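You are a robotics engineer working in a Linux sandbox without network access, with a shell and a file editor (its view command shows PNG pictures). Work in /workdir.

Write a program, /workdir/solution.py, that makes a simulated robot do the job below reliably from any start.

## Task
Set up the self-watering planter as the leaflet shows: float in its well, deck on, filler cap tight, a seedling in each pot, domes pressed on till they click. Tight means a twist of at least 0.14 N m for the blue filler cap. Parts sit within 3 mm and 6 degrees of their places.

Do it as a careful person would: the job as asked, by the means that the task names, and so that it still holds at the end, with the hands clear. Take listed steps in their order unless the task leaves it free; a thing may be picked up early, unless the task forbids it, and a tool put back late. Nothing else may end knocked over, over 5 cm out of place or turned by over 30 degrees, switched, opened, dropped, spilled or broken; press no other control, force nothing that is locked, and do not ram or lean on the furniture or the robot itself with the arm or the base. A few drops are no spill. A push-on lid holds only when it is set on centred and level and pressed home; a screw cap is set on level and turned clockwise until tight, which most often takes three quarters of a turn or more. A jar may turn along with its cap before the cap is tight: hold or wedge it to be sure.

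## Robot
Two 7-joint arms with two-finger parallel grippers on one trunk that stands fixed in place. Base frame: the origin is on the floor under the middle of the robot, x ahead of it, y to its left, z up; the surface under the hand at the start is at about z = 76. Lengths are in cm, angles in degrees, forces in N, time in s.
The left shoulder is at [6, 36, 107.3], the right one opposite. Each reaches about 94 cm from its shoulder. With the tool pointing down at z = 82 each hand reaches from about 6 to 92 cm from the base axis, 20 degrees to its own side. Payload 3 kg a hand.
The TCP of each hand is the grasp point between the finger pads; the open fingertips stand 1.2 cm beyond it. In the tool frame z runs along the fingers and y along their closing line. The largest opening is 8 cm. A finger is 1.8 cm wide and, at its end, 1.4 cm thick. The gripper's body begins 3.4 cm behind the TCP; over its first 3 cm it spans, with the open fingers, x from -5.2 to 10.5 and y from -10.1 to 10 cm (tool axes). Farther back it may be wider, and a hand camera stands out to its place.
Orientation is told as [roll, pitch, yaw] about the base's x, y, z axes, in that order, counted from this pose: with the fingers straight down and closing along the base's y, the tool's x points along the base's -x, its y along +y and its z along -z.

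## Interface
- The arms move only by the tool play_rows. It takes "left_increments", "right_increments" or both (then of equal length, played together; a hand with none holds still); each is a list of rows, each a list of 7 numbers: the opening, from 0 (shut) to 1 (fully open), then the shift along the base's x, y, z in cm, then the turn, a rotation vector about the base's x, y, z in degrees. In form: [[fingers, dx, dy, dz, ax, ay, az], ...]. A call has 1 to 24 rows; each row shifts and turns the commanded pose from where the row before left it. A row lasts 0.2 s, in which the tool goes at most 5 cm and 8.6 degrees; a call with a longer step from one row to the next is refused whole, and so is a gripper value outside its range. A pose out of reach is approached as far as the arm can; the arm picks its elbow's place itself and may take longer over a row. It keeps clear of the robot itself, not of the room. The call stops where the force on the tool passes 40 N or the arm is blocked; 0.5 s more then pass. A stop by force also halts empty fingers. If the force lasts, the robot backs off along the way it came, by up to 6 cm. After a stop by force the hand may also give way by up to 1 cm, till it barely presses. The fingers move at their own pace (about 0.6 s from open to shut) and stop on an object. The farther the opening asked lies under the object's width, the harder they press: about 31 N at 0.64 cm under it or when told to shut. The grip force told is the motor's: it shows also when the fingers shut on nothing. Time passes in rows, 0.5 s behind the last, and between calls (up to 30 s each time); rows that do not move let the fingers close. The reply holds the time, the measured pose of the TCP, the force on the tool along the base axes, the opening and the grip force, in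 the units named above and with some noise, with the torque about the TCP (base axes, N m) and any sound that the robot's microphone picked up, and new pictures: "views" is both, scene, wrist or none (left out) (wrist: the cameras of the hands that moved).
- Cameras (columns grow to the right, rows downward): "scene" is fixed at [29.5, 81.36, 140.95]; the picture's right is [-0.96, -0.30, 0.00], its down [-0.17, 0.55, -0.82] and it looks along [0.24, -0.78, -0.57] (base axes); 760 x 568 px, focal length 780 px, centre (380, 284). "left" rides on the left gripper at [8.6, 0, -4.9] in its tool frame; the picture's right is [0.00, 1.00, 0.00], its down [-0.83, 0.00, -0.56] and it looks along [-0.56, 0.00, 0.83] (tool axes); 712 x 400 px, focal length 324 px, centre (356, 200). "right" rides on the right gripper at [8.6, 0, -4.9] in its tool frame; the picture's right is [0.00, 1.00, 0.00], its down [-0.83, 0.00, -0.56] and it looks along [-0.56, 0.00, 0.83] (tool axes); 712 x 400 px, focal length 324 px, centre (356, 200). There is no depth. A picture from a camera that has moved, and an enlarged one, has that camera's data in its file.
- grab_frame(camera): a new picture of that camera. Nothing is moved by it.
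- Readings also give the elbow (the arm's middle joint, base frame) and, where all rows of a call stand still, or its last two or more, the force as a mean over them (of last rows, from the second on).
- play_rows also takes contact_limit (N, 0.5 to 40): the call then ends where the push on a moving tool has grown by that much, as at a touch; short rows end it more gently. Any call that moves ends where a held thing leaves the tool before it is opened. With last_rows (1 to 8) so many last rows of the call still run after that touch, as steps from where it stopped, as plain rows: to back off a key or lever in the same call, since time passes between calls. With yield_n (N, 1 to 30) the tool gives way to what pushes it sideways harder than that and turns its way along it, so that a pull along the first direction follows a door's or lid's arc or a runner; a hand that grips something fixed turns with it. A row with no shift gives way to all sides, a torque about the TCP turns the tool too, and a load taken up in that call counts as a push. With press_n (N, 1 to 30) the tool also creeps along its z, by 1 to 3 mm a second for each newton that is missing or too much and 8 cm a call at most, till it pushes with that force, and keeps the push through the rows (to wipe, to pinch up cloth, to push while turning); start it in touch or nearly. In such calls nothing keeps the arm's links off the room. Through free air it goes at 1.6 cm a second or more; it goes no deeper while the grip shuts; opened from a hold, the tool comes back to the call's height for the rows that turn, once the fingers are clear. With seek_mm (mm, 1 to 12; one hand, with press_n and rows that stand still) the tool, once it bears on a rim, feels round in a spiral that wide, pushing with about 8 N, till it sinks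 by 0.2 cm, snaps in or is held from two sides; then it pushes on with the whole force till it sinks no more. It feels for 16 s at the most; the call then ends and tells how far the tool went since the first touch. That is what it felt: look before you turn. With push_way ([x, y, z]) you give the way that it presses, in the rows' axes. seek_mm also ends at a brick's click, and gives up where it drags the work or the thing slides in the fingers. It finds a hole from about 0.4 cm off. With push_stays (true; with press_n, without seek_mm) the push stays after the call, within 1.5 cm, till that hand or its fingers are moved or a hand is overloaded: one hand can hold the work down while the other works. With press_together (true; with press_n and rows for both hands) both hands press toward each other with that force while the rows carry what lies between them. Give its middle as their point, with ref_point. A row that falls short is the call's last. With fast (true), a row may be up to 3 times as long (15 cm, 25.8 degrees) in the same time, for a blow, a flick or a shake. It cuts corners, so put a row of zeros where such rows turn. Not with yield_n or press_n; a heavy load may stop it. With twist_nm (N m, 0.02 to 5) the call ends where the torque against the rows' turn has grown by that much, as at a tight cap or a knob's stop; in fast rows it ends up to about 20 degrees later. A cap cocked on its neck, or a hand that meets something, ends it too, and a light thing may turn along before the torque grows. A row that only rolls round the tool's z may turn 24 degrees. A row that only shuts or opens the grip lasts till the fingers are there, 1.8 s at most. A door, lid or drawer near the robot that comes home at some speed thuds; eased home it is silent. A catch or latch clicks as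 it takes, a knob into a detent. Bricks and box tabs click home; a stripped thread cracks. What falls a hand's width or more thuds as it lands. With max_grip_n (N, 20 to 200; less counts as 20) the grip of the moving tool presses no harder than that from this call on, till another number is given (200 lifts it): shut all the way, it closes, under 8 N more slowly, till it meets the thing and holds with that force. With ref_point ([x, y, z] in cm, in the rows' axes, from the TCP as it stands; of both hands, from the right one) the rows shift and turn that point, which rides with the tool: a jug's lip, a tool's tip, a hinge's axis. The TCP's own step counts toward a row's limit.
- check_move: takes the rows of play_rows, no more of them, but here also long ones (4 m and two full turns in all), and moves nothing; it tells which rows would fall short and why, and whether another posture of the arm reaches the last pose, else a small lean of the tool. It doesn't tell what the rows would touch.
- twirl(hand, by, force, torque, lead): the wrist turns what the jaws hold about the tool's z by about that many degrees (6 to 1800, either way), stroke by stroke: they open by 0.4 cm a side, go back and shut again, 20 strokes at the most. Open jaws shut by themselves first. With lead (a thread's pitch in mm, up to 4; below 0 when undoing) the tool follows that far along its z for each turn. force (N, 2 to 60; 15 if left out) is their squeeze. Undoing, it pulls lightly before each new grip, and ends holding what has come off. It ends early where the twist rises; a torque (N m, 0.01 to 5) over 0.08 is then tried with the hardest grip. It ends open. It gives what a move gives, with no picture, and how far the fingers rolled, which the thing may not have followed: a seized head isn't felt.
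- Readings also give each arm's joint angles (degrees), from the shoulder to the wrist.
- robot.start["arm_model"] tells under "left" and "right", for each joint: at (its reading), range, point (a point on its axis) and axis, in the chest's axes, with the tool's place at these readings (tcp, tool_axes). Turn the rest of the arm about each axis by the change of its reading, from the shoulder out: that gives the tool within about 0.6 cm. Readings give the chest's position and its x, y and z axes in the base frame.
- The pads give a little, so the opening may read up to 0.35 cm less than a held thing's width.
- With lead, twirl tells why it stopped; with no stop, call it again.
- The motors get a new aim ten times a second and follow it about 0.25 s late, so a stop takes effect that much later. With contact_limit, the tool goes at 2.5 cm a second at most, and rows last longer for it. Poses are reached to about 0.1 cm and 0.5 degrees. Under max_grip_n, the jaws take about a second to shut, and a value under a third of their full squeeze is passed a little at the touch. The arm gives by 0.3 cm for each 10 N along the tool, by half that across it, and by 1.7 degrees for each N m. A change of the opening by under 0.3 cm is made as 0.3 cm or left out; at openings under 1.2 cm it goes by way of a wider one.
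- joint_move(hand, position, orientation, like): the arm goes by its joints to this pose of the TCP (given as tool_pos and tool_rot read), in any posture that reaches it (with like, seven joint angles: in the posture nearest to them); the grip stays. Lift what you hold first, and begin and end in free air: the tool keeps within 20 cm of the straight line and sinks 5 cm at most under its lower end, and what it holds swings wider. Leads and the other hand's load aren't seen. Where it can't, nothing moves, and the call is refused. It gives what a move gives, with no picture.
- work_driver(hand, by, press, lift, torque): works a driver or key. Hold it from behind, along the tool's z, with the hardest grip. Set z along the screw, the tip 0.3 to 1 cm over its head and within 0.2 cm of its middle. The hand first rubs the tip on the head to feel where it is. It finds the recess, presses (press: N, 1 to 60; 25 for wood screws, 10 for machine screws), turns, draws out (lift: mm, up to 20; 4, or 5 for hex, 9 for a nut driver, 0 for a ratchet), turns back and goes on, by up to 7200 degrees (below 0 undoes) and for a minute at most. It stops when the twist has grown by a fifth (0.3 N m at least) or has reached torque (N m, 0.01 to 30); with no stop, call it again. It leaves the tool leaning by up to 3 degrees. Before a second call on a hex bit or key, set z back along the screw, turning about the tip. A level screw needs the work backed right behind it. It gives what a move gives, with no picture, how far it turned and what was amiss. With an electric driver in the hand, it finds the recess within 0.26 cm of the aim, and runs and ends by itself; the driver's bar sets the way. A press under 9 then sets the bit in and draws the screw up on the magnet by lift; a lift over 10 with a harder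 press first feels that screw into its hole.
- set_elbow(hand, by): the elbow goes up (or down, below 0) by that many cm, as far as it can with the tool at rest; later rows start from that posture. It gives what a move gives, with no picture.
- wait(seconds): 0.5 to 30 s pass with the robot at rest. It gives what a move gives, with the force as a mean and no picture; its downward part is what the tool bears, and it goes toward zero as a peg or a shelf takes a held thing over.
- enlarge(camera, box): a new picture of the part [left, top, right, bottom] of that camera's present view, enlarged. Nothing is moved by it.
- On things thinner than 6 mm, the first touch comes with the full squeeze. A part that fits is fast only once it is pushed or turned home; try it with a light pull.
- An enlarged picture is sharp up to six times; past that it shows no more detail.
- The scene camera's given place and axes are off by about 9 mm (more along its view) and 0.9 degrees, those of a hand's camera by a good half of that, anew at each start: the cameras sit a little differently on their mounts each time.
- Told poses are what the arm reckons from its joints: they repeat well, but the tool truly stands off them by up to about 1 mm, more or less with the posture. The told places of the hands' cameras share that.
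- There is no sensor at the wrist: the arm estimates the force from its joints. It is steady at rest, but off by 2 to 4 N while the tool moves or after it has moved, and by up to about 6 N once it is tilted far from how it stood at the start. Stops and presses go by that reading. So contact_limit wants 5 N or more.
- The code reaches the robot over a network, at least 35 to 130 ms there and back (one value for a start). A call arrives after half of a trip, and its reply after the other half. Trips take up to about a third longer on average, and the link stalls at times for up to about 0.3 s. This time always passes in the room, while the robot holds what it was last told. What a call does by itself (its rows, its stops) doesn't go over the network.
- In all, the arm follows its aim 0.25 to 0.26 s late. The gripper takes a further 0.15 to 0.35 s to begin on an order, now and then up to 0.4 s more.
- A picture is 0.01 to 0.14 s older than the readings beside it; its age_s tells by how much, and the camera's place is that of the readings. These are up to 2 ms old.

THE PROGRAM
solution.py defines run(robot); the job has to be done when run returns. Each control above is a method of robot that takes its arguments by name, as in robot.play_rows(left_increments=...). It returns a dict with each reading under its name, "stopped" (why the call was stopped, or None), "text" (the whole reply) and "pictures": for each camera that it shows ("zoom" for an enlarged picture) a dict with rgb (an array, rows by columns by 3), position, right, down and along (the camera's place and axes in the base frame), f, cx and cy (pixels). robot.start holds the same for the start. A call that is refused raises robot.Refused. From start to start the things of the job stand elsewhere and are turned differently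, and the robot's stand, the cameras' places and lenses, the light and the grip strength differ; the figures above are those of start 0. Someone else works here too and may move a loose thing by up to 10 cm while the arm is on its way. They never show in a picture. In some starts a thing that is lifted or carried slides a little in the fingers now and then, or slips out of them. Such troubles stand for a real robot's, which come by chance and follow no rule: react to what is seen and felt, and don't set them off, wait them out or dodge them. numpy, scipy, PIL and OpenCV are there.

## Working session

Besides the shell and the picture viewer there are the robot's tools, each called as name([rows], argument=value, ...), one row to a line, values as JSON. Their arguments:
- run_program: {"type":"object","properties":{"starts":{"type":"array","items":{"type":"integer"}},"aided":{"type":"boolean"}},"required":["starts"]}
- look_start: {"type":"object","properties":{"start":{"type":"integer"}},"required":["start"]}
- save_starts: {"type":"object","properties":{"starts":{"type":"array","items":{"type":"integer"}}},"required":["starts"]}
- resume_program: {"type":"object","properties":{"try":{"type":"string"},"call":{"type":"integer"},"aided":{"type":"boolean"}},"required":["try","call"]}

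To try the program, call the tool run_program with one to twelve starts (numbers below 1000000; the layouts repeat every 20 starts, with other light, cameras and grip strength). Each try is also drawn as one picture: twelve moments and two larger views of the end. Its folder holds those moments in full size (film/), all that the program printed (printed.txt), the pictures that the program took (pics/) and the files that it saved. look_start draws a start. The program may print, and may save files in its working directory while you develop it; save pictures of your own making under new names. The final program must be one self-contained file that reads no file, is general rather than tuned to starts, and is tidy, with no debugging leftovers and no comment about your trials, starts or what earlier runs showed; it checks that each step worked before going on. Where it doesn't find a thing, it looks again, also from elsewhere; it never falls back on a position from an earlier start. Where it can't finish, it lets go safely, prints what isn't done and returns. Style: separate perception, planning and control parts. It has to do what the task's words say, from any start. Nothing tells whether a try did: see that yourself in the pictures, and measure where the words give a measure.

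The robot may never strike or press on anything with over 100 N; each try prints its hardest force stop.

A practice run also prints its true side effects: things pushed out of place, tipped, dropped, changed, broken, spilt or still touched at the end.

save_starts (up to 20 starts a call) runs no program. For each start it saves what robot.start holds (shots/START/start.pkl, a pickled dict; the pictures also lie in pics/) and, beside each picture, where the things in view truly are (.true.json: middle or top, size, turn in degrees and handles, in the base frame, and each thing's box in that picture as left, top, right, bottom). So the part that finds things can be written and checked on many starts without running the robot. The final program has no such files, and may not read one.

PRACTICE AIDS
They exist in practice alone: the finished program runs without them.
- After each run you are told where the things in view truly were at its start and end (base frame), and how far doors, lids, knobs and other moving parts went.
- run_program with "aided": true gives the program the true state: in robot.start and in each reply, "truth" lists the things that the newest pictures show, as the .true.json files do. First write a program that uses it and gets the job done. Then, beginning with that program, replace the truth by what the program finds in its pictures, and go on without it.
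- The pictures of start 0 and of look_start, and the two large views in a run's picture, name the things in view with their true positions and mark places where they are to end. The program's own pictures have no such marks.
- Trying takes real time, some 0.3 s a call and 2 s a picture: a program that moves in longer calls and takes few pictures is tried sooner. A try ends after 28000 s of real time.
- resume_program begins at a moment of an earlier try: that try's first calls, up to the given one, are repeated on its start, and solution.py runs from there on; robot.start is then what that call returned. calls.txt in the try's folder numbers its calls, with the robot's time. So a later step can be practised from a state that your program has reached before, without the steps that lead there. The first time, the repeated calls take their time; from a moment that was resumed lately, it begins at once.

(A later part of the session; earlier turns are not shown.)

```bash
cd /workdir && cat src/70_job.py src/64_handler.py
```

```text
# ======================================================================================================
# The job
# ======================================================================================================

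class Job:
    """The leaflet's steps in their order, each checked, and tried anew where it went wrong."""

    TRIES, DETOUR = 10, 3.0
    TORQUE, PITCH_MM, LEAST_TURN = 0.25, 3, 150

    def __init__(self, robot):
        self.world = World()
        self.planner = Planner(self.world)
        self.mover = Mover(robot, self.planner)
        self.scout = Scout(self.world, self.mover)
        self.handler = Handler(self.world, self.mover)
        self.snaps_before, self.cap_turned = {}, 0.0

    def steps(self):
        yield "find the parts", self.scout.survey
        yield "stand the trough firmly", self.steady_trough
        yield "put the float in its well", partial(self.fit, FLOAT)
        yield "put the deck on", partial(self.fit, DECK)
        yield "screw the filler cap tight", self.screw_cap
        for shape, number in itertools.product((POT, PLUG), range(3)):
            yield f"put {shape.name} {number + 1} in", partial(self.fit, shape, number)
        for number in range(3):
            yield f"press dome {number + 1} on", partial(self.click_dome, number)
        yield "look it all over", self.look_over

    def run(self):
        steps = list(self.steps())
        while steps and self.attempt(*steps[0]):
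            steps.pop(0)
        for arm in self.mover.arms:
            self.attempt(f"clear the {arm.hand} hand", partial(self.clear, arm), looking=False)
        print("Not done: " + "; ".join(name for name, _ in steps) + "." if steps else "The planter is set up.")

    def attempt(self, name, action, looking=True):
        """Tries a step till it works; before a new try the hands back off, and what was lost is looked for."""
        for tries in range(self.TRIES):
            try:
                if tries:
                    self.mover.back_off()
                if looking and self.world.things:
                    self.scout.find_missing()
                action()
                return True
            except Trouble as trouble:
                print(f"To {name}: {trouble}.")
                if isinstance(trouble, Lost):
                    self.scout.forget(trouble.thing)
        return False

    def clear(self, arm):
        if arm.load:
            self.handler.set_down(arm)
        self.mover.park(arm)

    def best_transfer(self, things, goals_of):
        plans = [plan for thing in things for goals in [goals_of(thing)]
                 for arm in self.mover.arms for plan in self.planner.transfers(arm, thing, goals)]
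        return min(plans, key=lambda plan: plan.cost, default=None)

    def take_for(self, seat):
        """Takes up a part for that seat; one that lies badly for it is first stood or laid on a free spot."""
        for arm in self.mover.arms:
            if arm.load and arm.load.shape is seat.shape and arm.attempts < 2 and self.planner.endings(arm, [seat.pose]):
                return arm
            if arm.load:
                self.handler.set_down(arm)
        for _ in range(4):
            things = self.world.loose(seat.shape)
            things = [thing for thing in things if self.world.is_on_planter(thing)] or things
            direct, aside = self.best_transfer(things, lambda thing: [seat.pose]), None
            if seat.shape.round and (not direct or direct.thing.pose.tilt > 45):
                aside = self.best_transfer(things, self.planner.rests)
            if direct and not (aside and aside.cost + self.DETOUR < direct.cost):
                self.handler.take(direct)
                return direct.arm
            if seat.shape.round:
                aside = aside or self.best_transfer(things, partial(self.planner.rests, lying=True))
            if not aside:
                break
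            self.handler.take(aside)
            self.handler.put_aside(aside.arm, [aside.goal])
        raise Lost(things[0], f"no {seat.shape.name} can be grasped")

    def fit(self, shape, number=0):
        """Brings a part into its seat, unless one sits there already, and returns it."""
        world, seat = self.world, self.world.seats(shape)[number]
        for thing in world.of(shape):
            if seat.holds(thing) and not self.mover.holds(thing):
                world.admit(thing, seat, seat.depth(thing))
                return thing
        arm = self.take_for(seat)
        thing = arm.load
        self.handler.put(arm, seat)
        self.handler.check(arm, seat, thing)
        return thing

    def steady_trough(self):
        """Sets the trough wholly onto the board where it would rock under a push."""
        trough = self.world.one(TROUGH)
        if self.mover.holds(trough) or not self.world.stands_firm(trough):
            goals = self.planner.firm_places(trough)[:60:10]
            plans = (self.best_transfer([trough], lambda _: [goal]) for goal in goals)
            plan = None if self.mover.holds(trough) else next(filter(None, plans), None)
            if plan:
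                self.handler.take(plan)
            if self.mover.holds(trough):
                self.handler.put_aside(self.mover.holds(trough), [plan.goal] if plan else goals)
        self.world.level = trough.pose.p[2]

    def screw_cap(self):
        """Sets the cap on and turns it till it is tight, while the other hand holds the planter down."""
        cap, seat = self.fit(CAP), self.world.seats(CAP)[0]
        arm = self.mover.arm_for(cap.middle - seat.base.middle)
        helper = self.mover.other(arm)
        spot = seat.base.pose @ Pose([0.7 - DECK.HALF[0], 0, DECK.THICKNESS])
        self.handler.touch(helper, spot, [seat.base, self.world.one(TROUGH)], span(30, 15), (0, 10, 20))
        helper.press(10, push_way=[0, 0, -1], push_stays=True)
        grips = [Pose([0, 0, 1.35], tool_rotation(yaw)) for yaw in range(0, 360, 15)]
        costs = self.planner.stances(arm, [cap.pose @ grip for grip in grips], GRIPS[CAP].opening)
        self.handler.reach_for(arm, cap, grips[np.argmin(costs)], GRIPS[CAP].opening, alone=False)
        for _ in range(5):
            rolled, tight = arm.twirl(360, self.TORQUE, self.PITCH_MM)
            self.cap_turned += rolled
            if tight or rolled < 350:
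                break
        jammed = tight and self.cap_turned < self.LEAST_TURN
        if jammed:
            self.cap_turned = 0
            arm.twirl(-self.LEAST_TURN, 2 * self.TORQUE, -self.PITCH_MM)
        arm.open_to(GRIPS[CAP].opening)
        arm.follow([arm.pose.along(-7)], 2.0)
        helper.follow([helper.pose.along(-7)], 2.0)
        self.handler.check(arm, seat, cap)
        if jammed or not tight:
            raise Trouble("the cap did not go down tight")

    def click_dome(self, number):
        """Sets a dome on, and presses on its knob, harder and harder, till it clicks."""
        def clicked():
            return self.mover.snaps > self.snaps_before[number]

        seat = self.world.seats(DOME)[number]
        if number not in self.snaps_before or not any(map(seat.holds, self.world.of(DOME))):
            self.snaps_before[number] = self.mover.snaps
        dome = self.fit(DOME, number)
        if not clicked():
            arm = self.mover.nearest(dome.middle)
            self.handler.touch(arm, dome.pose.along(DOME.height), [dome], range(0, 360, 15), (0,))
            for force in (10, 15, 20, 25, 30):
                if not clicked():
                    arm.press(force)
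            arm.follow([arm.pose.along(-4)], 2.0)
            if not clicked():
                self.world.fitted.remove(dome)
                self.take_for(seat)
                raise Trouble("no click was heard, so the dome is set on anew")

    def look_over(self):
        """Sees that the domes are all still on; one that is not is put on anew."""
        world = self.world
        for number in range(3):
            self.click_dome(number)
        views = self.scout.views_of(world.one(DECK).middle, 2, 24)
        world.refit_planter(views)
        for seat in world.seats(DOME):
            dome = next(filter(seat.holds, world.of(DOME)))
            if not world.seen_in(seat, dome, views):
                raise Lost(dome, "a dome does not sit as it should")


def run(robot):
    Job(robot).run()
# ======================================================================================================
# Control: taking a part up and setting it down
# ======================================================================================================

class Handler:
    """Grasps and places under the eye of the hand's camera, and by feel over the last centimetres."""

    HOVER = 5.0

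    def __init__(self, world, mover):
        self.world, self.mover, self.planner = world, mover, mover.planner

    @staticmethod
    def close_look(arm, thing, margin=1.0):
        return arm.look(thing.pose.to_world(grid(*zip(thing.shape.low - margin, thing.shape.high + margin))))

    def reach_for(self, arm, thing, grip, opening, alone=True):
        """Brings the open fingers around the thing, looking on the way."""
        planned, views = thing.pose @ grip, []
        arm.order = opening
        with self.planner.shunning(arm, planned):
            self.mover.travel(arm, [planned.along(-APPROACH)], alone)
        for gone in self.world.gone(arm.look(), thing):
            raise Lost(gone, f"a {gone.name} is no longer where it was seen")
        for back, then in ((APPROACH, 3.5), (3.5, 0.0)):
            views.append(self.close_look(arm, thing))
            before = thing.pose
            self.world.refit(thing, views[-1:])
            if len(views) > 1 and thing.pose.off(before)[0] < 0.6:
                self.world.refit(thing, views)
            tool = thing.pose @ grip
            if np.any(np.greater(tool.off(planned), (0.6, 6))):
                if tool.off(planned)[0] > 2 or np.isinf(self.planner.judge(arm, [tool], opening)[0]):
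                    raise Trouble(f"the {thing.name} lies otherwise than planned for")
            with self.planner.shunning(arm, tool):
                arm.follow([tool.along(-back)], 2.0)
                if arm.feel((tool.along(-then - 0.6), 0.5), (tool.along(-then), 0.2), limit=8)["stopped"]:
                    raise Lost(thing, f"the hand touched something on its way to the {thing.name}")
        arm.settle(tool)

    def take(self, plan):
        arm, thing, grips = plan.arm, plan.thing, plan.grips
        self.reach_for(arm, thing, plan.grip, grips.opening)
        with self.planner.shunning(arm, arm.pose):
            arm.open_to(0)
            if not -0.5 < arm.opening - grips.width < 0.35:
                arm.open_to(grips.opening)
                raise Lost(thing, f"the fingers did not shut on the {thing.name} as they should")
        if thing.shape is DECK and not self.world.of(STAND):
            self.world.things.append(Thing(STAND, thing.pose))
        arm.load, arm.grips, arm.hold, arm.attempts = thing, grips, arm.pose.inverse() @ thing.pose, 0
        arm.follow([arm.pose.shifted(3.5 * EZ)], 1.2)

    def hover(self, arm, seat, goals):
        """Brings the load over its seat and measures both; returns the tool pose in which it will sit."""
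        load, world = arm.load, self.world
        for _ in range(4):
            lift = (seat.entry + self.HOVER) * seat.up
            ends = self.planner.endings(arm, goals or [seat.pose])
            if not ends:
                raise Trouble(f"the {load.name} can't be set down the way it is held")
            end = ends[self.mover.travel(arm, [(end @ arm.hold.inverse()).shifted(lift) for end in ends])]
            offset = seat.base.pose.inverse() @ end
            close = arm.look(np.vstack([load.skin, end.to_world(load.shape.skin * [1.3, 1.3, 1])]))
            held = Search(load.shape, [close], None).held(load.pose, arm.pose)
            if held.match > 0.35:
                load.move_to(held.pose)
                arm.hold = arm.pose.inverse() @ load.pose
            if seat.base in world.fitted:
                world.refit_planter([arm.look()])
                world.refit_base(seat.base, close)
            tool = seat.base.pose @ offset @ arm.hold.inverse()
            if np.all(np.less(tool.shifted(lift).off(arm.pose), (0.5, 3))):
                return tool
        raise Trouble(f"the {load.name} does not come to rest over its place")

    def lower(self, arm, seat, tool):
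        """Lets the load down; returns how far it stays above its seat."""
        def left():
            return (arm.pose.p - tool.p) @ seat.up

        for aside in (0, 0.15, -0.15, 0) if seat.shape is DECK and seat.base in self.world.fitted else (0,):
            aim = tool.shifted(aside * tool.R[:, 0])
            if left() < seat.entry + 1:
                arm.follow([arm.pose.shifted(0.5 * seat.up)])
            arm.settle(aim.shifted((seat.entry + 0.5) * seat.up))
            arm.feel((aim.shifted(max(seat.entry - 0.4, 0) * seat.up), 0.1), (aim.shifted(0.02 * seat.up), 0.18))
            if left() < 0.3:
                break
        if left() > 0.3 and seat.shape in (FLOAT, DECK, CAP) and seat.base in self.world.fitted:
            arm.press(8, seek_mm=3, push_way=list(map(float, -seat.up)))
        return left()

    def let_go(self, arm):
        arm.load = None
        arm.open_to(arm.grips.release)
        arm.follow([arm.pose.along(-2), arm.pose.along(-7)], 2.0)

    def put(self, arm, seat, goals=None):
        """Sets the load into its seat, lets go and backs off."""
        for _ in range(2):
            arm.attempts += 1
            tool = self.hover(arm, seat, goals)
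            if self.lower(arm, seat, tool) < (0.6 if seat.shape in (POT, PLUG) or goals else 0.3):
                return self.let_go(arm)
            arm.follow([tool.shifted((seat.entry + self.HOVER) * seat.up)], 1.5)
        raise Trouble(f"the {seat.shape.name} does not go into its place")

    def check(self, arm, seat, thing):
        views = [arm.look()]
        self.world.refit_planter(views)
        if not self.world.seen_in(seat, thing, views):
            raise Lost(thing, f"the {thing.name} does not sit as it should")

    def touch(self, arm, spot, ignore, yaws, leans):
        """Brings the shut fingertips down on that spot till they touch it."""
        tools = [spot @ Pose(R=tool_rotation(yaw, lean)).along(-1.2) for yaw in yaws for lean in leans]
        costs = self.planner.stances(arm, tools, 0, ignore) + [tool.off(arm.pose)[1] / 60 for tool in tools]
        tools = [tools[i] for i in np.argsort(costs)]
        arm.order = 0
        tool = tools[self.mover.travel(arm, [tool.shifted(3 * spot.axis) for tool in tools])]
        arm.settle(tool.shifted(0.8 * spot.axis))
        if not arm.feel((tool.shifted(-0.7 * spot.axis), 0.12))["stopped"]:
            raise Lost(ignore[0], f"the {ignore[0].name} was not felt where it was seen")

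    def set_down(self, arm):
        """Gets rid of the load on a free spot, or else right under the hand."""
        thing = arm.load
        rests = self.planner.rests(thing) + self.planner.rests(thing, lying=True) if thing.shape.round else []
        if self.planner.endings(arm, rests):
            return self.put_aside(arm, rests)
        arm.feel((arm.pose.shifted((TABLE_Z - thing.skin[:, 2].min()) * EZ), 0.2))
        self.let_go(arm)
        raise Lost(thing, f"the {thing.name} had to be set down where it was")

    def put_aside(self, arm, goals):
        """Sets the load down in one of those poses on the table or the board, and sees how it stays."""
        thing = arm.load
        self.put(arm, Seat(thing.shape, Thing(BOARD, Pose()), Pose(), entry=0.2), goals)
        if thing.shape.round and thing.pose.tilt < 45:
            thing.move_to(Pose(self.world.ground().rest(thing.shape, np.eye(3), thing.pose.p[None, :2])[0]))
        self.world.refit(thing, [self.close_look(arm, thing, 2.0)])
```

```bash
cd /workdir && cat src/62_mover.py src/44_planner.py src/42_hand.py
```

```text
# ======================================================================================================
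# Control: getting about, and looking
# ======================================================================================================

class Mover:
    """Moves one arm at a time along planned ways; the other waits at its home, off to the side."""

    def __init__(self, robot, planner):
        self.planner = planner
        self.arms = [Arm(robot, hand) for hand in HANDS]

    @property
    def snaps(self):
        """How many clicks have been heard so far."""
        return sum(arm.snaps for arm in self.arms)

    def travel(self, arm, goals, alone=True):
        """Takes the arm to the first of the goals to which there is a way, and returns that one's number."""
        if alone:
            self.park(self.other(arm))
            if not arm.load and arm.wound_up(50):
                self.park(arm)
        for number, goal in enumerate(goals[:6]):
            for way in self.planner.routes(arm, goal, max(arm.order, arm.opening))[:3]:
                if arm.can_follow(way):
                    arm.follow(way)
                    return number
        raise Trouble(f"the {arm.hand} arm finds no way")

    def park(self, arm):
        if arm.pose.off(arm.home)[0] > 2:
            self.travel(arm, [arm.home], alone=False)
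            if not arm.load and arm.wound_up(25):
                arm.unwind()

    def back_off(self):
        """Gets the hands out from between things: straight up with a load, else back the way they point."""
        for arm in self.arms:
            for distance in (0, 3, 6, 9):
                pose = arm.pose.shifted(distance * EZ) if arm.load else arm.pose.along(-distance)
                if np.isfinite(self.planner.judge(arm, [pose], arm.opening, carrying=True, caution=6)[0]):
                    break
            if distance and arm.can_follow([pose]):
                arm.follow([pose], 1.5)

    def other(self, arm):
        return self.arms[arm is self.arms[0]]

    def holds(self, thing):
        """The arm that holds the thing, if any does."""
        return next((arm for arm in self.arms if arm.load is thing), None)

    def nearest(self, point):
        return min(self.arms, key=lambda arm: norm(arm.pose.p - point))

    def arm_for(self, point):
        """The arm that holds something, or else the one on that side."""
        return max(self.arms, key=lambda arm: (arm.load is not None, SIDE[arm.hand] * point[1]))


class Scout:
    """Takes the pictures from which things are found."""

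    # Each view: the point looked at, from the board's middle and to the hand's own side; yaw, lean and distance.
    SURVEY = [(2, 10, 0, 15, 42), (3, 12, 45, -10, 36), (3, 10, 0, -22, 36), (3, 8, -45, -5, 36),
              (10, 27, -55, -5, 38), (8, 30, 0, -15, 34), (-8, 20, 0, -20, 34),
              (10, 17, -145, -22, 34)]
    OVERVIEW = [(14, 32, -60, -5, 62), (16, 40, 0, -5, 62), (12, 30, 0, -22, 60), (18, 14, 0, 0, 66), (14, 32, 50, -5, 62)]

    def __init__(self, world, mover):
        self.world, self.mover = world, mover
        self.leads, self.doubted = [], None

    def high_view(self, arm, pose):
        """Goes, high over the table, to that pose or the nearest that the arm reaches, and takes a picture."""
        for _ in range(30):
            if arm.kinematics.reaches(pose):
                break
            out = (pose.p - arm.kinematics.points[0]) * [1, 1, 0]
            pose = pose.shifted(1.5 * unit(out) * np.sign(55 - norm(out)))
        if arm.can_follow([pose]):
            arm.follow([pose])
        return arm.look()

    def survey(self):
        """Finds everything, with both cameras from many sides."""
        world, arms, views, close_views, far_views = self.world, self.mover.arms, [], [], []
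        for arm in arms:
            arm.follow([arm.home])
        for arm in arms:
            views.append(self.high_view(arm, Pose([45, 14 * SIDE[arm.hand], 112], TOOL_DOWN)))
            arm.camera.balance(views[-1])
            arm.follow([arm.home])
        board = Search(BOARD, views, Ground()).long_thing(np.array([65, 0]), 30)
        for arm in arms:
            side = SIDE[arm.hand]
            for x, y, yaw, lean, distance in self.OVERVIEW:
                far_views.append(self.high_view(arm, arm.aimed(board.middle + [x, side * y, 0], side * yaw, lean, distance)))
            for x, y, yaw, lean, distance in self.SURVEY:
                views.append(self.high_view(arm, arm.aimed(board.middle + [x, side * y, 0], side * yaw, lean, distance)))
                if y < 15:
                    close_views.append(arm.look(board.middle + [1, 0, 2] + circle(10, 0)[0]))
            arm.follow([arm.home])
        world.find_large(board, views, close_views)
        for shape in (POT, PLUG, CAP, FLOAT, DOME):
            doubtful = world.find_parts(shape, views, world.one(BOARD).middle, np.array([25, 50]))
            self.leads += doubtful * (shape in world.missing())
        for view in views + far_views:
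            world.clutter.add(view, world.things)
        world.clutter.conclude(world.things)

    def views_of(self, point, count, distance):
        """Pictures of a place from different sides."""
        arm, views = self.mover.arm_for(point), []
        for _ in range(count):
            self.mover.travel(arm, self.mover.planner.viewpoints(arm, point, distance, views))
            views.append(arm.look())
        return views

    def forget(self, thing):
        """Notes that a thing has to be looked for anew, first near where it was."""
        if thing.shape.round:
            self.world.things.remove(thing)
            self.world.fitted = [other for other in self.world.fitted if other is not thing]
            self.leads.insert(0, thing.middle * [1, 1, 0] + (TABLE_Z + 3) * EZ)
        else:
            self.doubted = thing

    def find_missing(self):
        """Looks for what was lost: where it was last, and then all over the place of work."""
        world = self.world
        if self.doubted:
            world.find_again(self.doubted, self.views_of(self.doubted.middle, 4, 38))
            self.doubted = None
        places = self.leads + list(world.one(BOARD).middle + grid((-14, 6), (-36, -12, 12, 36), (2,)))
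        self.leads = []
        for place in sorted(places, key=lambda place: norm(place - places[0])):
            if not world.missing():
                return
            views = self.views_of(place, 3, 32)
            if world.one(TROUGH).distance(place) < 6:
                world.refit_planter(views)
            for shape in world.missing():
                world.find_seated(shape, views)
            for shape in world.missing():
                world.find_parts(shape, views, place, 16)
        if world.missing():
            raise Trouble(f"a {world.missing()[0].name} is not to be found")


# ======================================================================================================
# Planning: grasps, places and paths
# ======================================================================================================

APPROACH = 9.0  # the straight way in to a grasp
BY_FEEL = 0.2  # the last of the way down, which need not be clear


class Transfer:
    """A plan: that arm takes that thing with the tool at grip (one of grips, in the thing's frame) to goal."""

    def __init__(self, cost, arm, thing, grips, grip, goal):
        self.cost, self.arm, self.thing, self.grips, self.grip, self.goal = cost, arm, thing, grips, grip, goal


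class Planner:
    """Judges tool poses against what is known of the table. Costs are infinite for what can't be done."""

    def __init__(self, world):
        self.world = world
        self.shunned = []

    @contextmanager
    def shunning(self, arm, pose):
        """If trouble comes up meanwhile, later plans keep that arm away from that tool pose."""
        try:
            yield
        except Trouble:
            self.shunned.append((arm, pose))
            raise

    def crowding(self, points, wanted, things):
        """The cost of sets of points (n, m, 3) coming nearer than wanted to the table or to those things."""
        def cost(gap):
            return np.where(gap < 0.3 * wanted, 1e3, (2 - gap / wanted).clip(0) ** 2)

        total = cost(points[..., 2].min(axis=1) - TABLE_Z)
        low, high = points.min(axis=1) - 2 * wanted, points.max(axis=1) + 2 * wanted
        for thing in things:
            skin = thing.skin
            near = np.all((low < skin.max(axis=0)) & (high > skin.min(axis=0)), axis=1)
            if near.any():
                total[near] += cost(thing.distance(points[near]).min(axis=1))
        return total

    def judge(self, arm, poses, opening, ignore=(), carrying=False, caution=1.0):
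        """The cost of the arm's standing at each of the poses; caution widens the gaps that the fingers keep."""
        p, R = np.array([pose.p for pose in poses]), np.array([pose.R for pose in poses])
        costs = np.full(len(poses), np.inf)
        index = np.flatnonzero((R[:, 2, 2] < -0.4) & (abs(R[:, 2, 1]) < 0.6))
        if not len(index):
            return costs
        q, room = arm.kinematics.solve(p[index], R[index])
        index, q, room = index[room > 3], q[room > 3], room[room > 3]
        if not len(index):
            return costs
        p, R = p[index], R[index]
        things = [thing for thing in self.world.things if thing not in ignore and thing is not arm.load]
        groups = [(points, min(wanted * caution, 1.5)) for points, wanted in hand_points(opening)]
        if carrying and arm.load:
            groups.append((arm.hold.to_world(arm.load.shape.skin), 1.0))
        cost = (20 - room).clip(0) / 8
        for points, wanted in groups:
            points = np.float32(points @ R.transpose(0, 2, 1) + p[:, None])
            cost += self.crowding(points, wanted, things) + self.intrusion(self.world.clutter.distance(points))
        balls = arm.kinematics.balls(q)
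        gaps = np.min([balls[..., 2] - TABLE_Z, *(thing.distance(balls) for thing in things)], axis=0) - BALL_RADII
        cost += np.where(gaps.min(axis=1) < 1.0, 1e3, 2 * (4 - gaps.min(axis=1)).clip(0))
        cost += self.intrusion(self.world.clutter.distance(balls) - BALL_RADII - 1)
        costs[index] = np.where(cost < 1e3, cost, np.inf)
        return costs

    @staticmethod
    def intrusion(gaps):
        """The cost of coming near the clutter. It stays finite, as the clutter's outline is only a bound."""
        return np.interp(gaps.min(axis=1), (-6, -1.5, 0, 1.5, 3, 4.5), (30, 14, 8, 3, 0.7, 0)) + 4 * (1.5 - gaps).clip(0, 4).mean(axis=1)

    @staticmethod
    def awkwardness(arm, poses):
        """A slight cost for leaning the tool, turning it far, and reaching across to the other side."""
        c = arm.kinematics.coordinates(np.array([pose.p for pose in poses]), np.array([pose.R for pose in poses]))
        return (norm(c[:, 3:6]) / 22) ** 2 + (c[:, 6] / 110) ** 2 + 0.06 * (8 - SIDE[arm.hand] * c[:, 1]).clip(0)

    def stances(self, arm, poses, opening, ignore=()):
        costs = self.judge(arm, poses, opening, ignore) + self.awkwardness(arm, poses)
        for i, (who, bad) in itertools.product(np.flatnonzero(np.isfinite(costs)), self.shunned):
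            if who is arm and norm(poses[i].p - bad.p) < 2:
                costs[i] += max(40 - poses[i].off(bad)[1], 0) / 2
        return costs

    def approaches(self, arm, poses, opening):
        """The cost of the worst pose on the straight way in to each of the poses."""
        backs = np.linspace(0, APPROACH, 4)[1:]
        return self.judge(arm, [pose.along(-back) for back in backs for pose in poses], opening).reshape(len(backs), -1).max(axis=0)

    def transfers(self, arm, thing, goals):
        """The best ways for that arm to bring the thing to one of the goals; end to end only if nothing else will do."""
        plans = self.transfers_by(arm, thing, goals, GRIPS[thing.shape])
        if not plans and thing.shape in END_TO_END:
            return self.transfers_by(arm, thing, goals, END_TO_END[thing.shape])
        return plans

    def transfers_by(self, arm, thing, goals, grips):
        starts = spins(thing.pose, thing.shape)
        tools = [start @ grip for grip in grips.poses for start in starts]
        picks = self.stances(arm, tools, grips.opening)
        close = np.flatnonzero(np.isfinite(picks))
        if len(close):
            picks[close] = (picks[close] + self.approaches(arm, [tools[i] for i in close], grips.opening)) * 0.6
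        picks = picks.reshape(len(grips.poses), -1) + np.array(grips.costs)[:, None]
        usable = np.flatnonzero(np.isfinite(picks.min(axis=1)))
        if not len(usable) or not goals:
            return []
        ends = [end for goal in goals for end in spins(goal, thing.shape, 180 if goal.tilt > 8 else 15 if len(goals) == 1 else 30)]
        puts = self.stances(arm, [end @ grips.poses[i] for i in usable for end in ends], grips.release, [thing])
        plans = []
        for i, put in zip(usable, puts.reshape(len(usable), -1) + [3 * (end.tilt > 8) for end in ends]):
            for j in np.argsort(picks[i])[:3]:
                grip = thing.pose.inverse() @ starts[j] @ grips.poses[i]
                plans.append(Transfer(picks[i, j] + put.min(), arm, thing, grips, grip, ends[put.argmin()]))
        return [plan for plan in plans if np.isfinite(plan.cost)]

    def endings(self, arm, goals):
        """The poses, out of the goals, in which the arm can set down what it holds; the best come first."""
        if not goals:
            return []
        ends = [end for goal in goals for end in spins(goal, arm.load.shape)]
        tools = [end @ arm.hold.inverse() for end in ends]
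        costs = self.stances(arm, [tool.shifted(BY_FEEL * EZ) for tool in tools], arm.grips.release)
        costs += [tool.off(arm.pose)[1] / 300 + 3 * (end.tilt > 8) for tool, end in zip(tools, ends)]
        return [ends[i] for i in np.argsort(costs) if np.isfinite(costs[i])]

    def free_spots(self, thing, count):
        """Places on the bare table or board, with room around them, not far from the thing."""
        world, ground = self.world, self.world.ground()
        xy = grid(span(24, 2), span(36, 2)) + world.one(BOARD).middle[:2] - [12, 0]
        around = np.c_[xy, ground.under(xy)][:, None] + np.vstack([circle(r, 0, gap=2)[0] for r in (2, 4.5)])
        level = np.all(abs(ground.under(around) - around[..., 2]) < 0.2, axis=1)
        bare = np.all(world.clutter.is_open(around) | (world.one(BOARD).distance(around) < 0.2), axis=1)
        above = np.c_[xy, ground.under(xy) + 2.5]
        room = np.min([world.clutter.distance(above), *(other.distance(above) for other in world.others(thing))], axis=0)
        merit = room.clip(max=9) - 0.06 * norm(xy - thing.middle[:2]) - 0.15 * abs(xy[:, 0] - 54)
        merit[~(level & bare & (room > 4))] = -np.inf
        spots = []
        while len(spots) < count and np.isfinite(merit.max()):
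            spots.append(xy[merit.argmax()])
            merit[norm(xy - spots[-1]) < 9] = -np.inf
        return np.reshape(spots, (-1, 2))

    def rests(self, thing, lying=False):
        """Poses in which to leave the thing on a free spot: so that it stands, or lying with its top toward the robot."""
        ground, spots = self.world.ground(), self.free_spots(thing, 2 if lying else 3)
        if lying:
            rotations = [turn(way * EZ) @ turn(LYING[thing.shape] * EY) for way in (130, 180, 230)]
        else:
            rotations = [np.eye(3), *(turn(way * EZ) @ turn(RIGHTING[thing.shape] * EY) for way in range(0, 360, 45))]
        return [Pose(p, R) for R in rotations if len(spots) for p in ground.rest(thing.shape, R, spots)]

    def firm_places(self, trough):
        """Poses near the trough's own in which it stands level and wholly on the board; the nearest come first."""
        board, found = self.world.one(BOARD), []
        base, outside = rectangle(13.0, 3.0, 0, 3.0)[0], rectangle(13.5, 3.7, 2.5, 1.0)[0]
        places = np.c_[grid(span(12, 1), span(12, 1)) + trough.pose.p[:2]]
        places = np.c_[places, np.full(len(places), board.pose.p[2] + BOARD.THICKNESS)]
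        for yaw in span(90, 5):
            R = turn((trough.pose.yaw + yaw) * EZ)
            fits = np.all(board.distance(places[:, None] + base @ R.T - 0.5 * EZ) < 0, axis=1)
            points = places[fits, None] + outside @ R.T
            room = np.min([other.distance(points).min(axis=1, initial=9) for other in self.world.others(trough)], axis=0)
            found += [(norm(p - trough.pose.p) + abs(yaw) / 8 + 3 * max(2.5 - gap, 0), Pose(p, R))
                      for p, gap in zip(places[fits], room) if gap > 0.8]
        return [pose for _, pose in sorted(found, key=lambda entry: entry[0])]

    def routes(self, arm, goal, opening):
        """Ways from where the arm is to that pose, as lists of waypoints; the best come first."""
        start, found = arm.pose, []
        top, middle = max(start.p[2], goal.p[2]), (start.p + goal.p) / 2
        ways = [[goal]] + [[start.at_height(top + up), goal.at_height(top + up), goal] for up in (0, 3, 6, 10, 15)]
        for back, up in itertools.product((10, 20), (3, 10)):
            via = arm.kinematics.between(start, goal, 999, max(start.off(goal)[1], 1) / 4)
            via = Pose([max(middle[0] - back, 42), middle[1], top + up], via[len(via) // 2 - 1].R)
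            ways.append([start.at_height(top + up), via, goal.at_height(top + up), goal])
        ends = self.judge(arm, [start, goal], opening, carrying=True, caution=4)
        for way in ways:
            poses = [pose for a, b in zip([start] + way, way) for pose in arm.kinematics.between(a, b, 2.0, 10)]
            costs = self.judge(arm, poses, opening, carrying=True, caution=4)
            for end, cost in zip((start, goal), ends):
                near = np.array([pose.off(end) for pose in poses]) < (4, 12)
                costs[near.all(axis=1) & np.isinf(costs) & np.isinf(cost)] = 0
            found.append((costs.max() + 0.05 * costs.sum() + 0.04 * len(poses), way))
            if costs.max() < 0.5:
                break
        return [way for cost, way in sorted(found, key=lambda entry: entry[0]) if np.isfinite(cost)]

    def viewpoints(self, arm, point, distance, used=()):
        """Tool poses from which the hand's camera sees that point, unlike the used ones; the best come first."""
        poses = [arm.aimed(point, yaw, lean, distance) for yaw in span(120, 20) for lean in (-22, -10, 2, 14)]
        costs = self.judge(arm, poses, arm.opening, carrying=True, caution=5) + self.awkwardness(arm, poses)
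        around, things = point + grid((-1.5, 1.5), (-1.5, 1.5), (1.0,)), self.world.others(arm.load)
        things = [thing for thing in things if thing.distance(point) > 1]
        for i in np.flatnonzero(np.isfinite(costs)):
            eye = (poses[i] @ arm.eye).p
            costs[i] += 6 * np.any([np.zeros(4), *(thing.hides(around, eye) for thing in things)], axis=0).mean()
            costs[i] += sum(max(35 - angle_between(eye - point, view.eye.p - point), 0) / 5 for view in used)
        return [poses[i] for i in np.argsort(costs) if np.isfinite(costs[i])]


# ======================================================================================================
# Planning: the hand, and the ways to hold each part
# ======================================================================================================

TIP = box_skin((-0.9, 0, -0.6), (0.9, 1.45, 1.2), 0.5)
ROOT = box_skin((-1.05, 0, -3.4), (1.05, 1.45, -0.6), 0.75)
ROOT[:, 1] += np.interp(ROOT[:, 2], (-2.4, -0.6), (1.15, 0))
BODY = np.vstack([box_skin((-2.1, -10.2, -10), (2.1, 10.2, -3.4), 1.4),
                  box_skin((-5.2, -1.9, -8.2), (-2.8, 1.9, -4.5), 1.3),
                  box_skin((7, -1.6, -8.8), (11, 1.6, -4.3), 1.3),
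                  line((2.5, 0, -8.5), (8, 0, -5), 1.0)[0],
                  box_skin((-3.2, -9, -15), (3.2, 9, -10.5), 2.3)])


def hand_points(opening):
    """Groups of points over the hand, in the tool frame, each with the gap that it should keep."""
    def both(finger):
        return np.vstack([(finger + opening / 2 * EY) * [1, side, 1] for side in (1, -1)])
    return [(both(TIP), 0.3), (both(ROOT), 0.5), (BODY, 1.2)]


class Grips:
    """The tool poses, in a part's own frame, in which it can be held, and how much each is to be avoided."""

    def __init__(self, width, pads, yaws=(0,), leans=range(-170, 181, 10), spare=1.6, frame=Pose()):
        self.width, self.opening, self.release = width, width + spare, width + 0.6 * spare
        self.poses, self.costs = [], []
        for (*pad, cost), yaw, lean in itertools.product(pads, yaws, leans):
            self.poses.append(frame @ Pose(pad, tool_rotation(yaw, lean)).along(-PAD))
            self.costs.append(cost)


GRIPS = {
    FLOAT: Grips(0.8, [(0, 0, 5.2, 0), (0.6, 0, 5.2, 2), (-0.6, 0, 5.2, 2)], spare=2.2),
    CAP: Grips(3.3, [(0, 0, 1.08, 0), (0, 0, 1.42, 1.5), (0, 0, 0.75, 0), (0, 0, 0.42, 0), (0, 0, 0.08, 1.5)]),
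    POT: Grips(4.7, [(0, 0, 3.5, 0), (0, 0, 4.2, 0.5), (0, 0, 4.5, 4)]),
    PLUG: Grips(3.3, [(0, 0, 4.0, 0), (0, 0, 4.75, 0.5), (0, 0, 5.0, 4)]),
    DOME: Grips(4.75, [(0, 0, 1.9, 0), (0, 0, 2.4, 0.5), (0, 0, 1.3, 0.5)]),
    DECK: Grips(2.2, [(0.8, 0, 0.25, 0), (0.8, 0, 1.03, 5)], yaws=(90, -90), leans=(0,), spare=2.2),
    TROUGH: Grips(0.95, [(0, 3.25, 5.0, 0), (0, -3.25, 5.0, 0)], yaws=(0, 180), leans=(0,), spare=1.8),
}
END_TO_END = {POT: Grips(4.0, [(2.0, 0, 1.55, 0)], yaws=(90, -90), leans=(0,), frame=Pose(R=turn(-90 * EY)))}

# The tilt at which each part lies on its side, and one from which it safely falls back onto its foot.
LYING = {FLOAT: 90, CAP: 90, POT: 79, PLUG: 84, DOME: 89}
RIGHTING = {FLOAT: 12, CAP: 28, POT: 16, PLUG: 12, DOME: 24}


def spins(pose, shape, step=15):
    """The poses that are all the same for that shape; the first has its y level."""
    if not shape.round:
        return [pose]
    way = np.degrees(np.arctan2(pose.axis[1], pose.axis[0])) if pose.tilt > 3 else 0.0
    first = Pose(pose.p, turn(way * EZ) @ turn(pose.tilt * EY)).aligned(pose.axis)
    return [first @ Pose(R=R) for R in level_rotations(np.arange(0, 360, step))]
```

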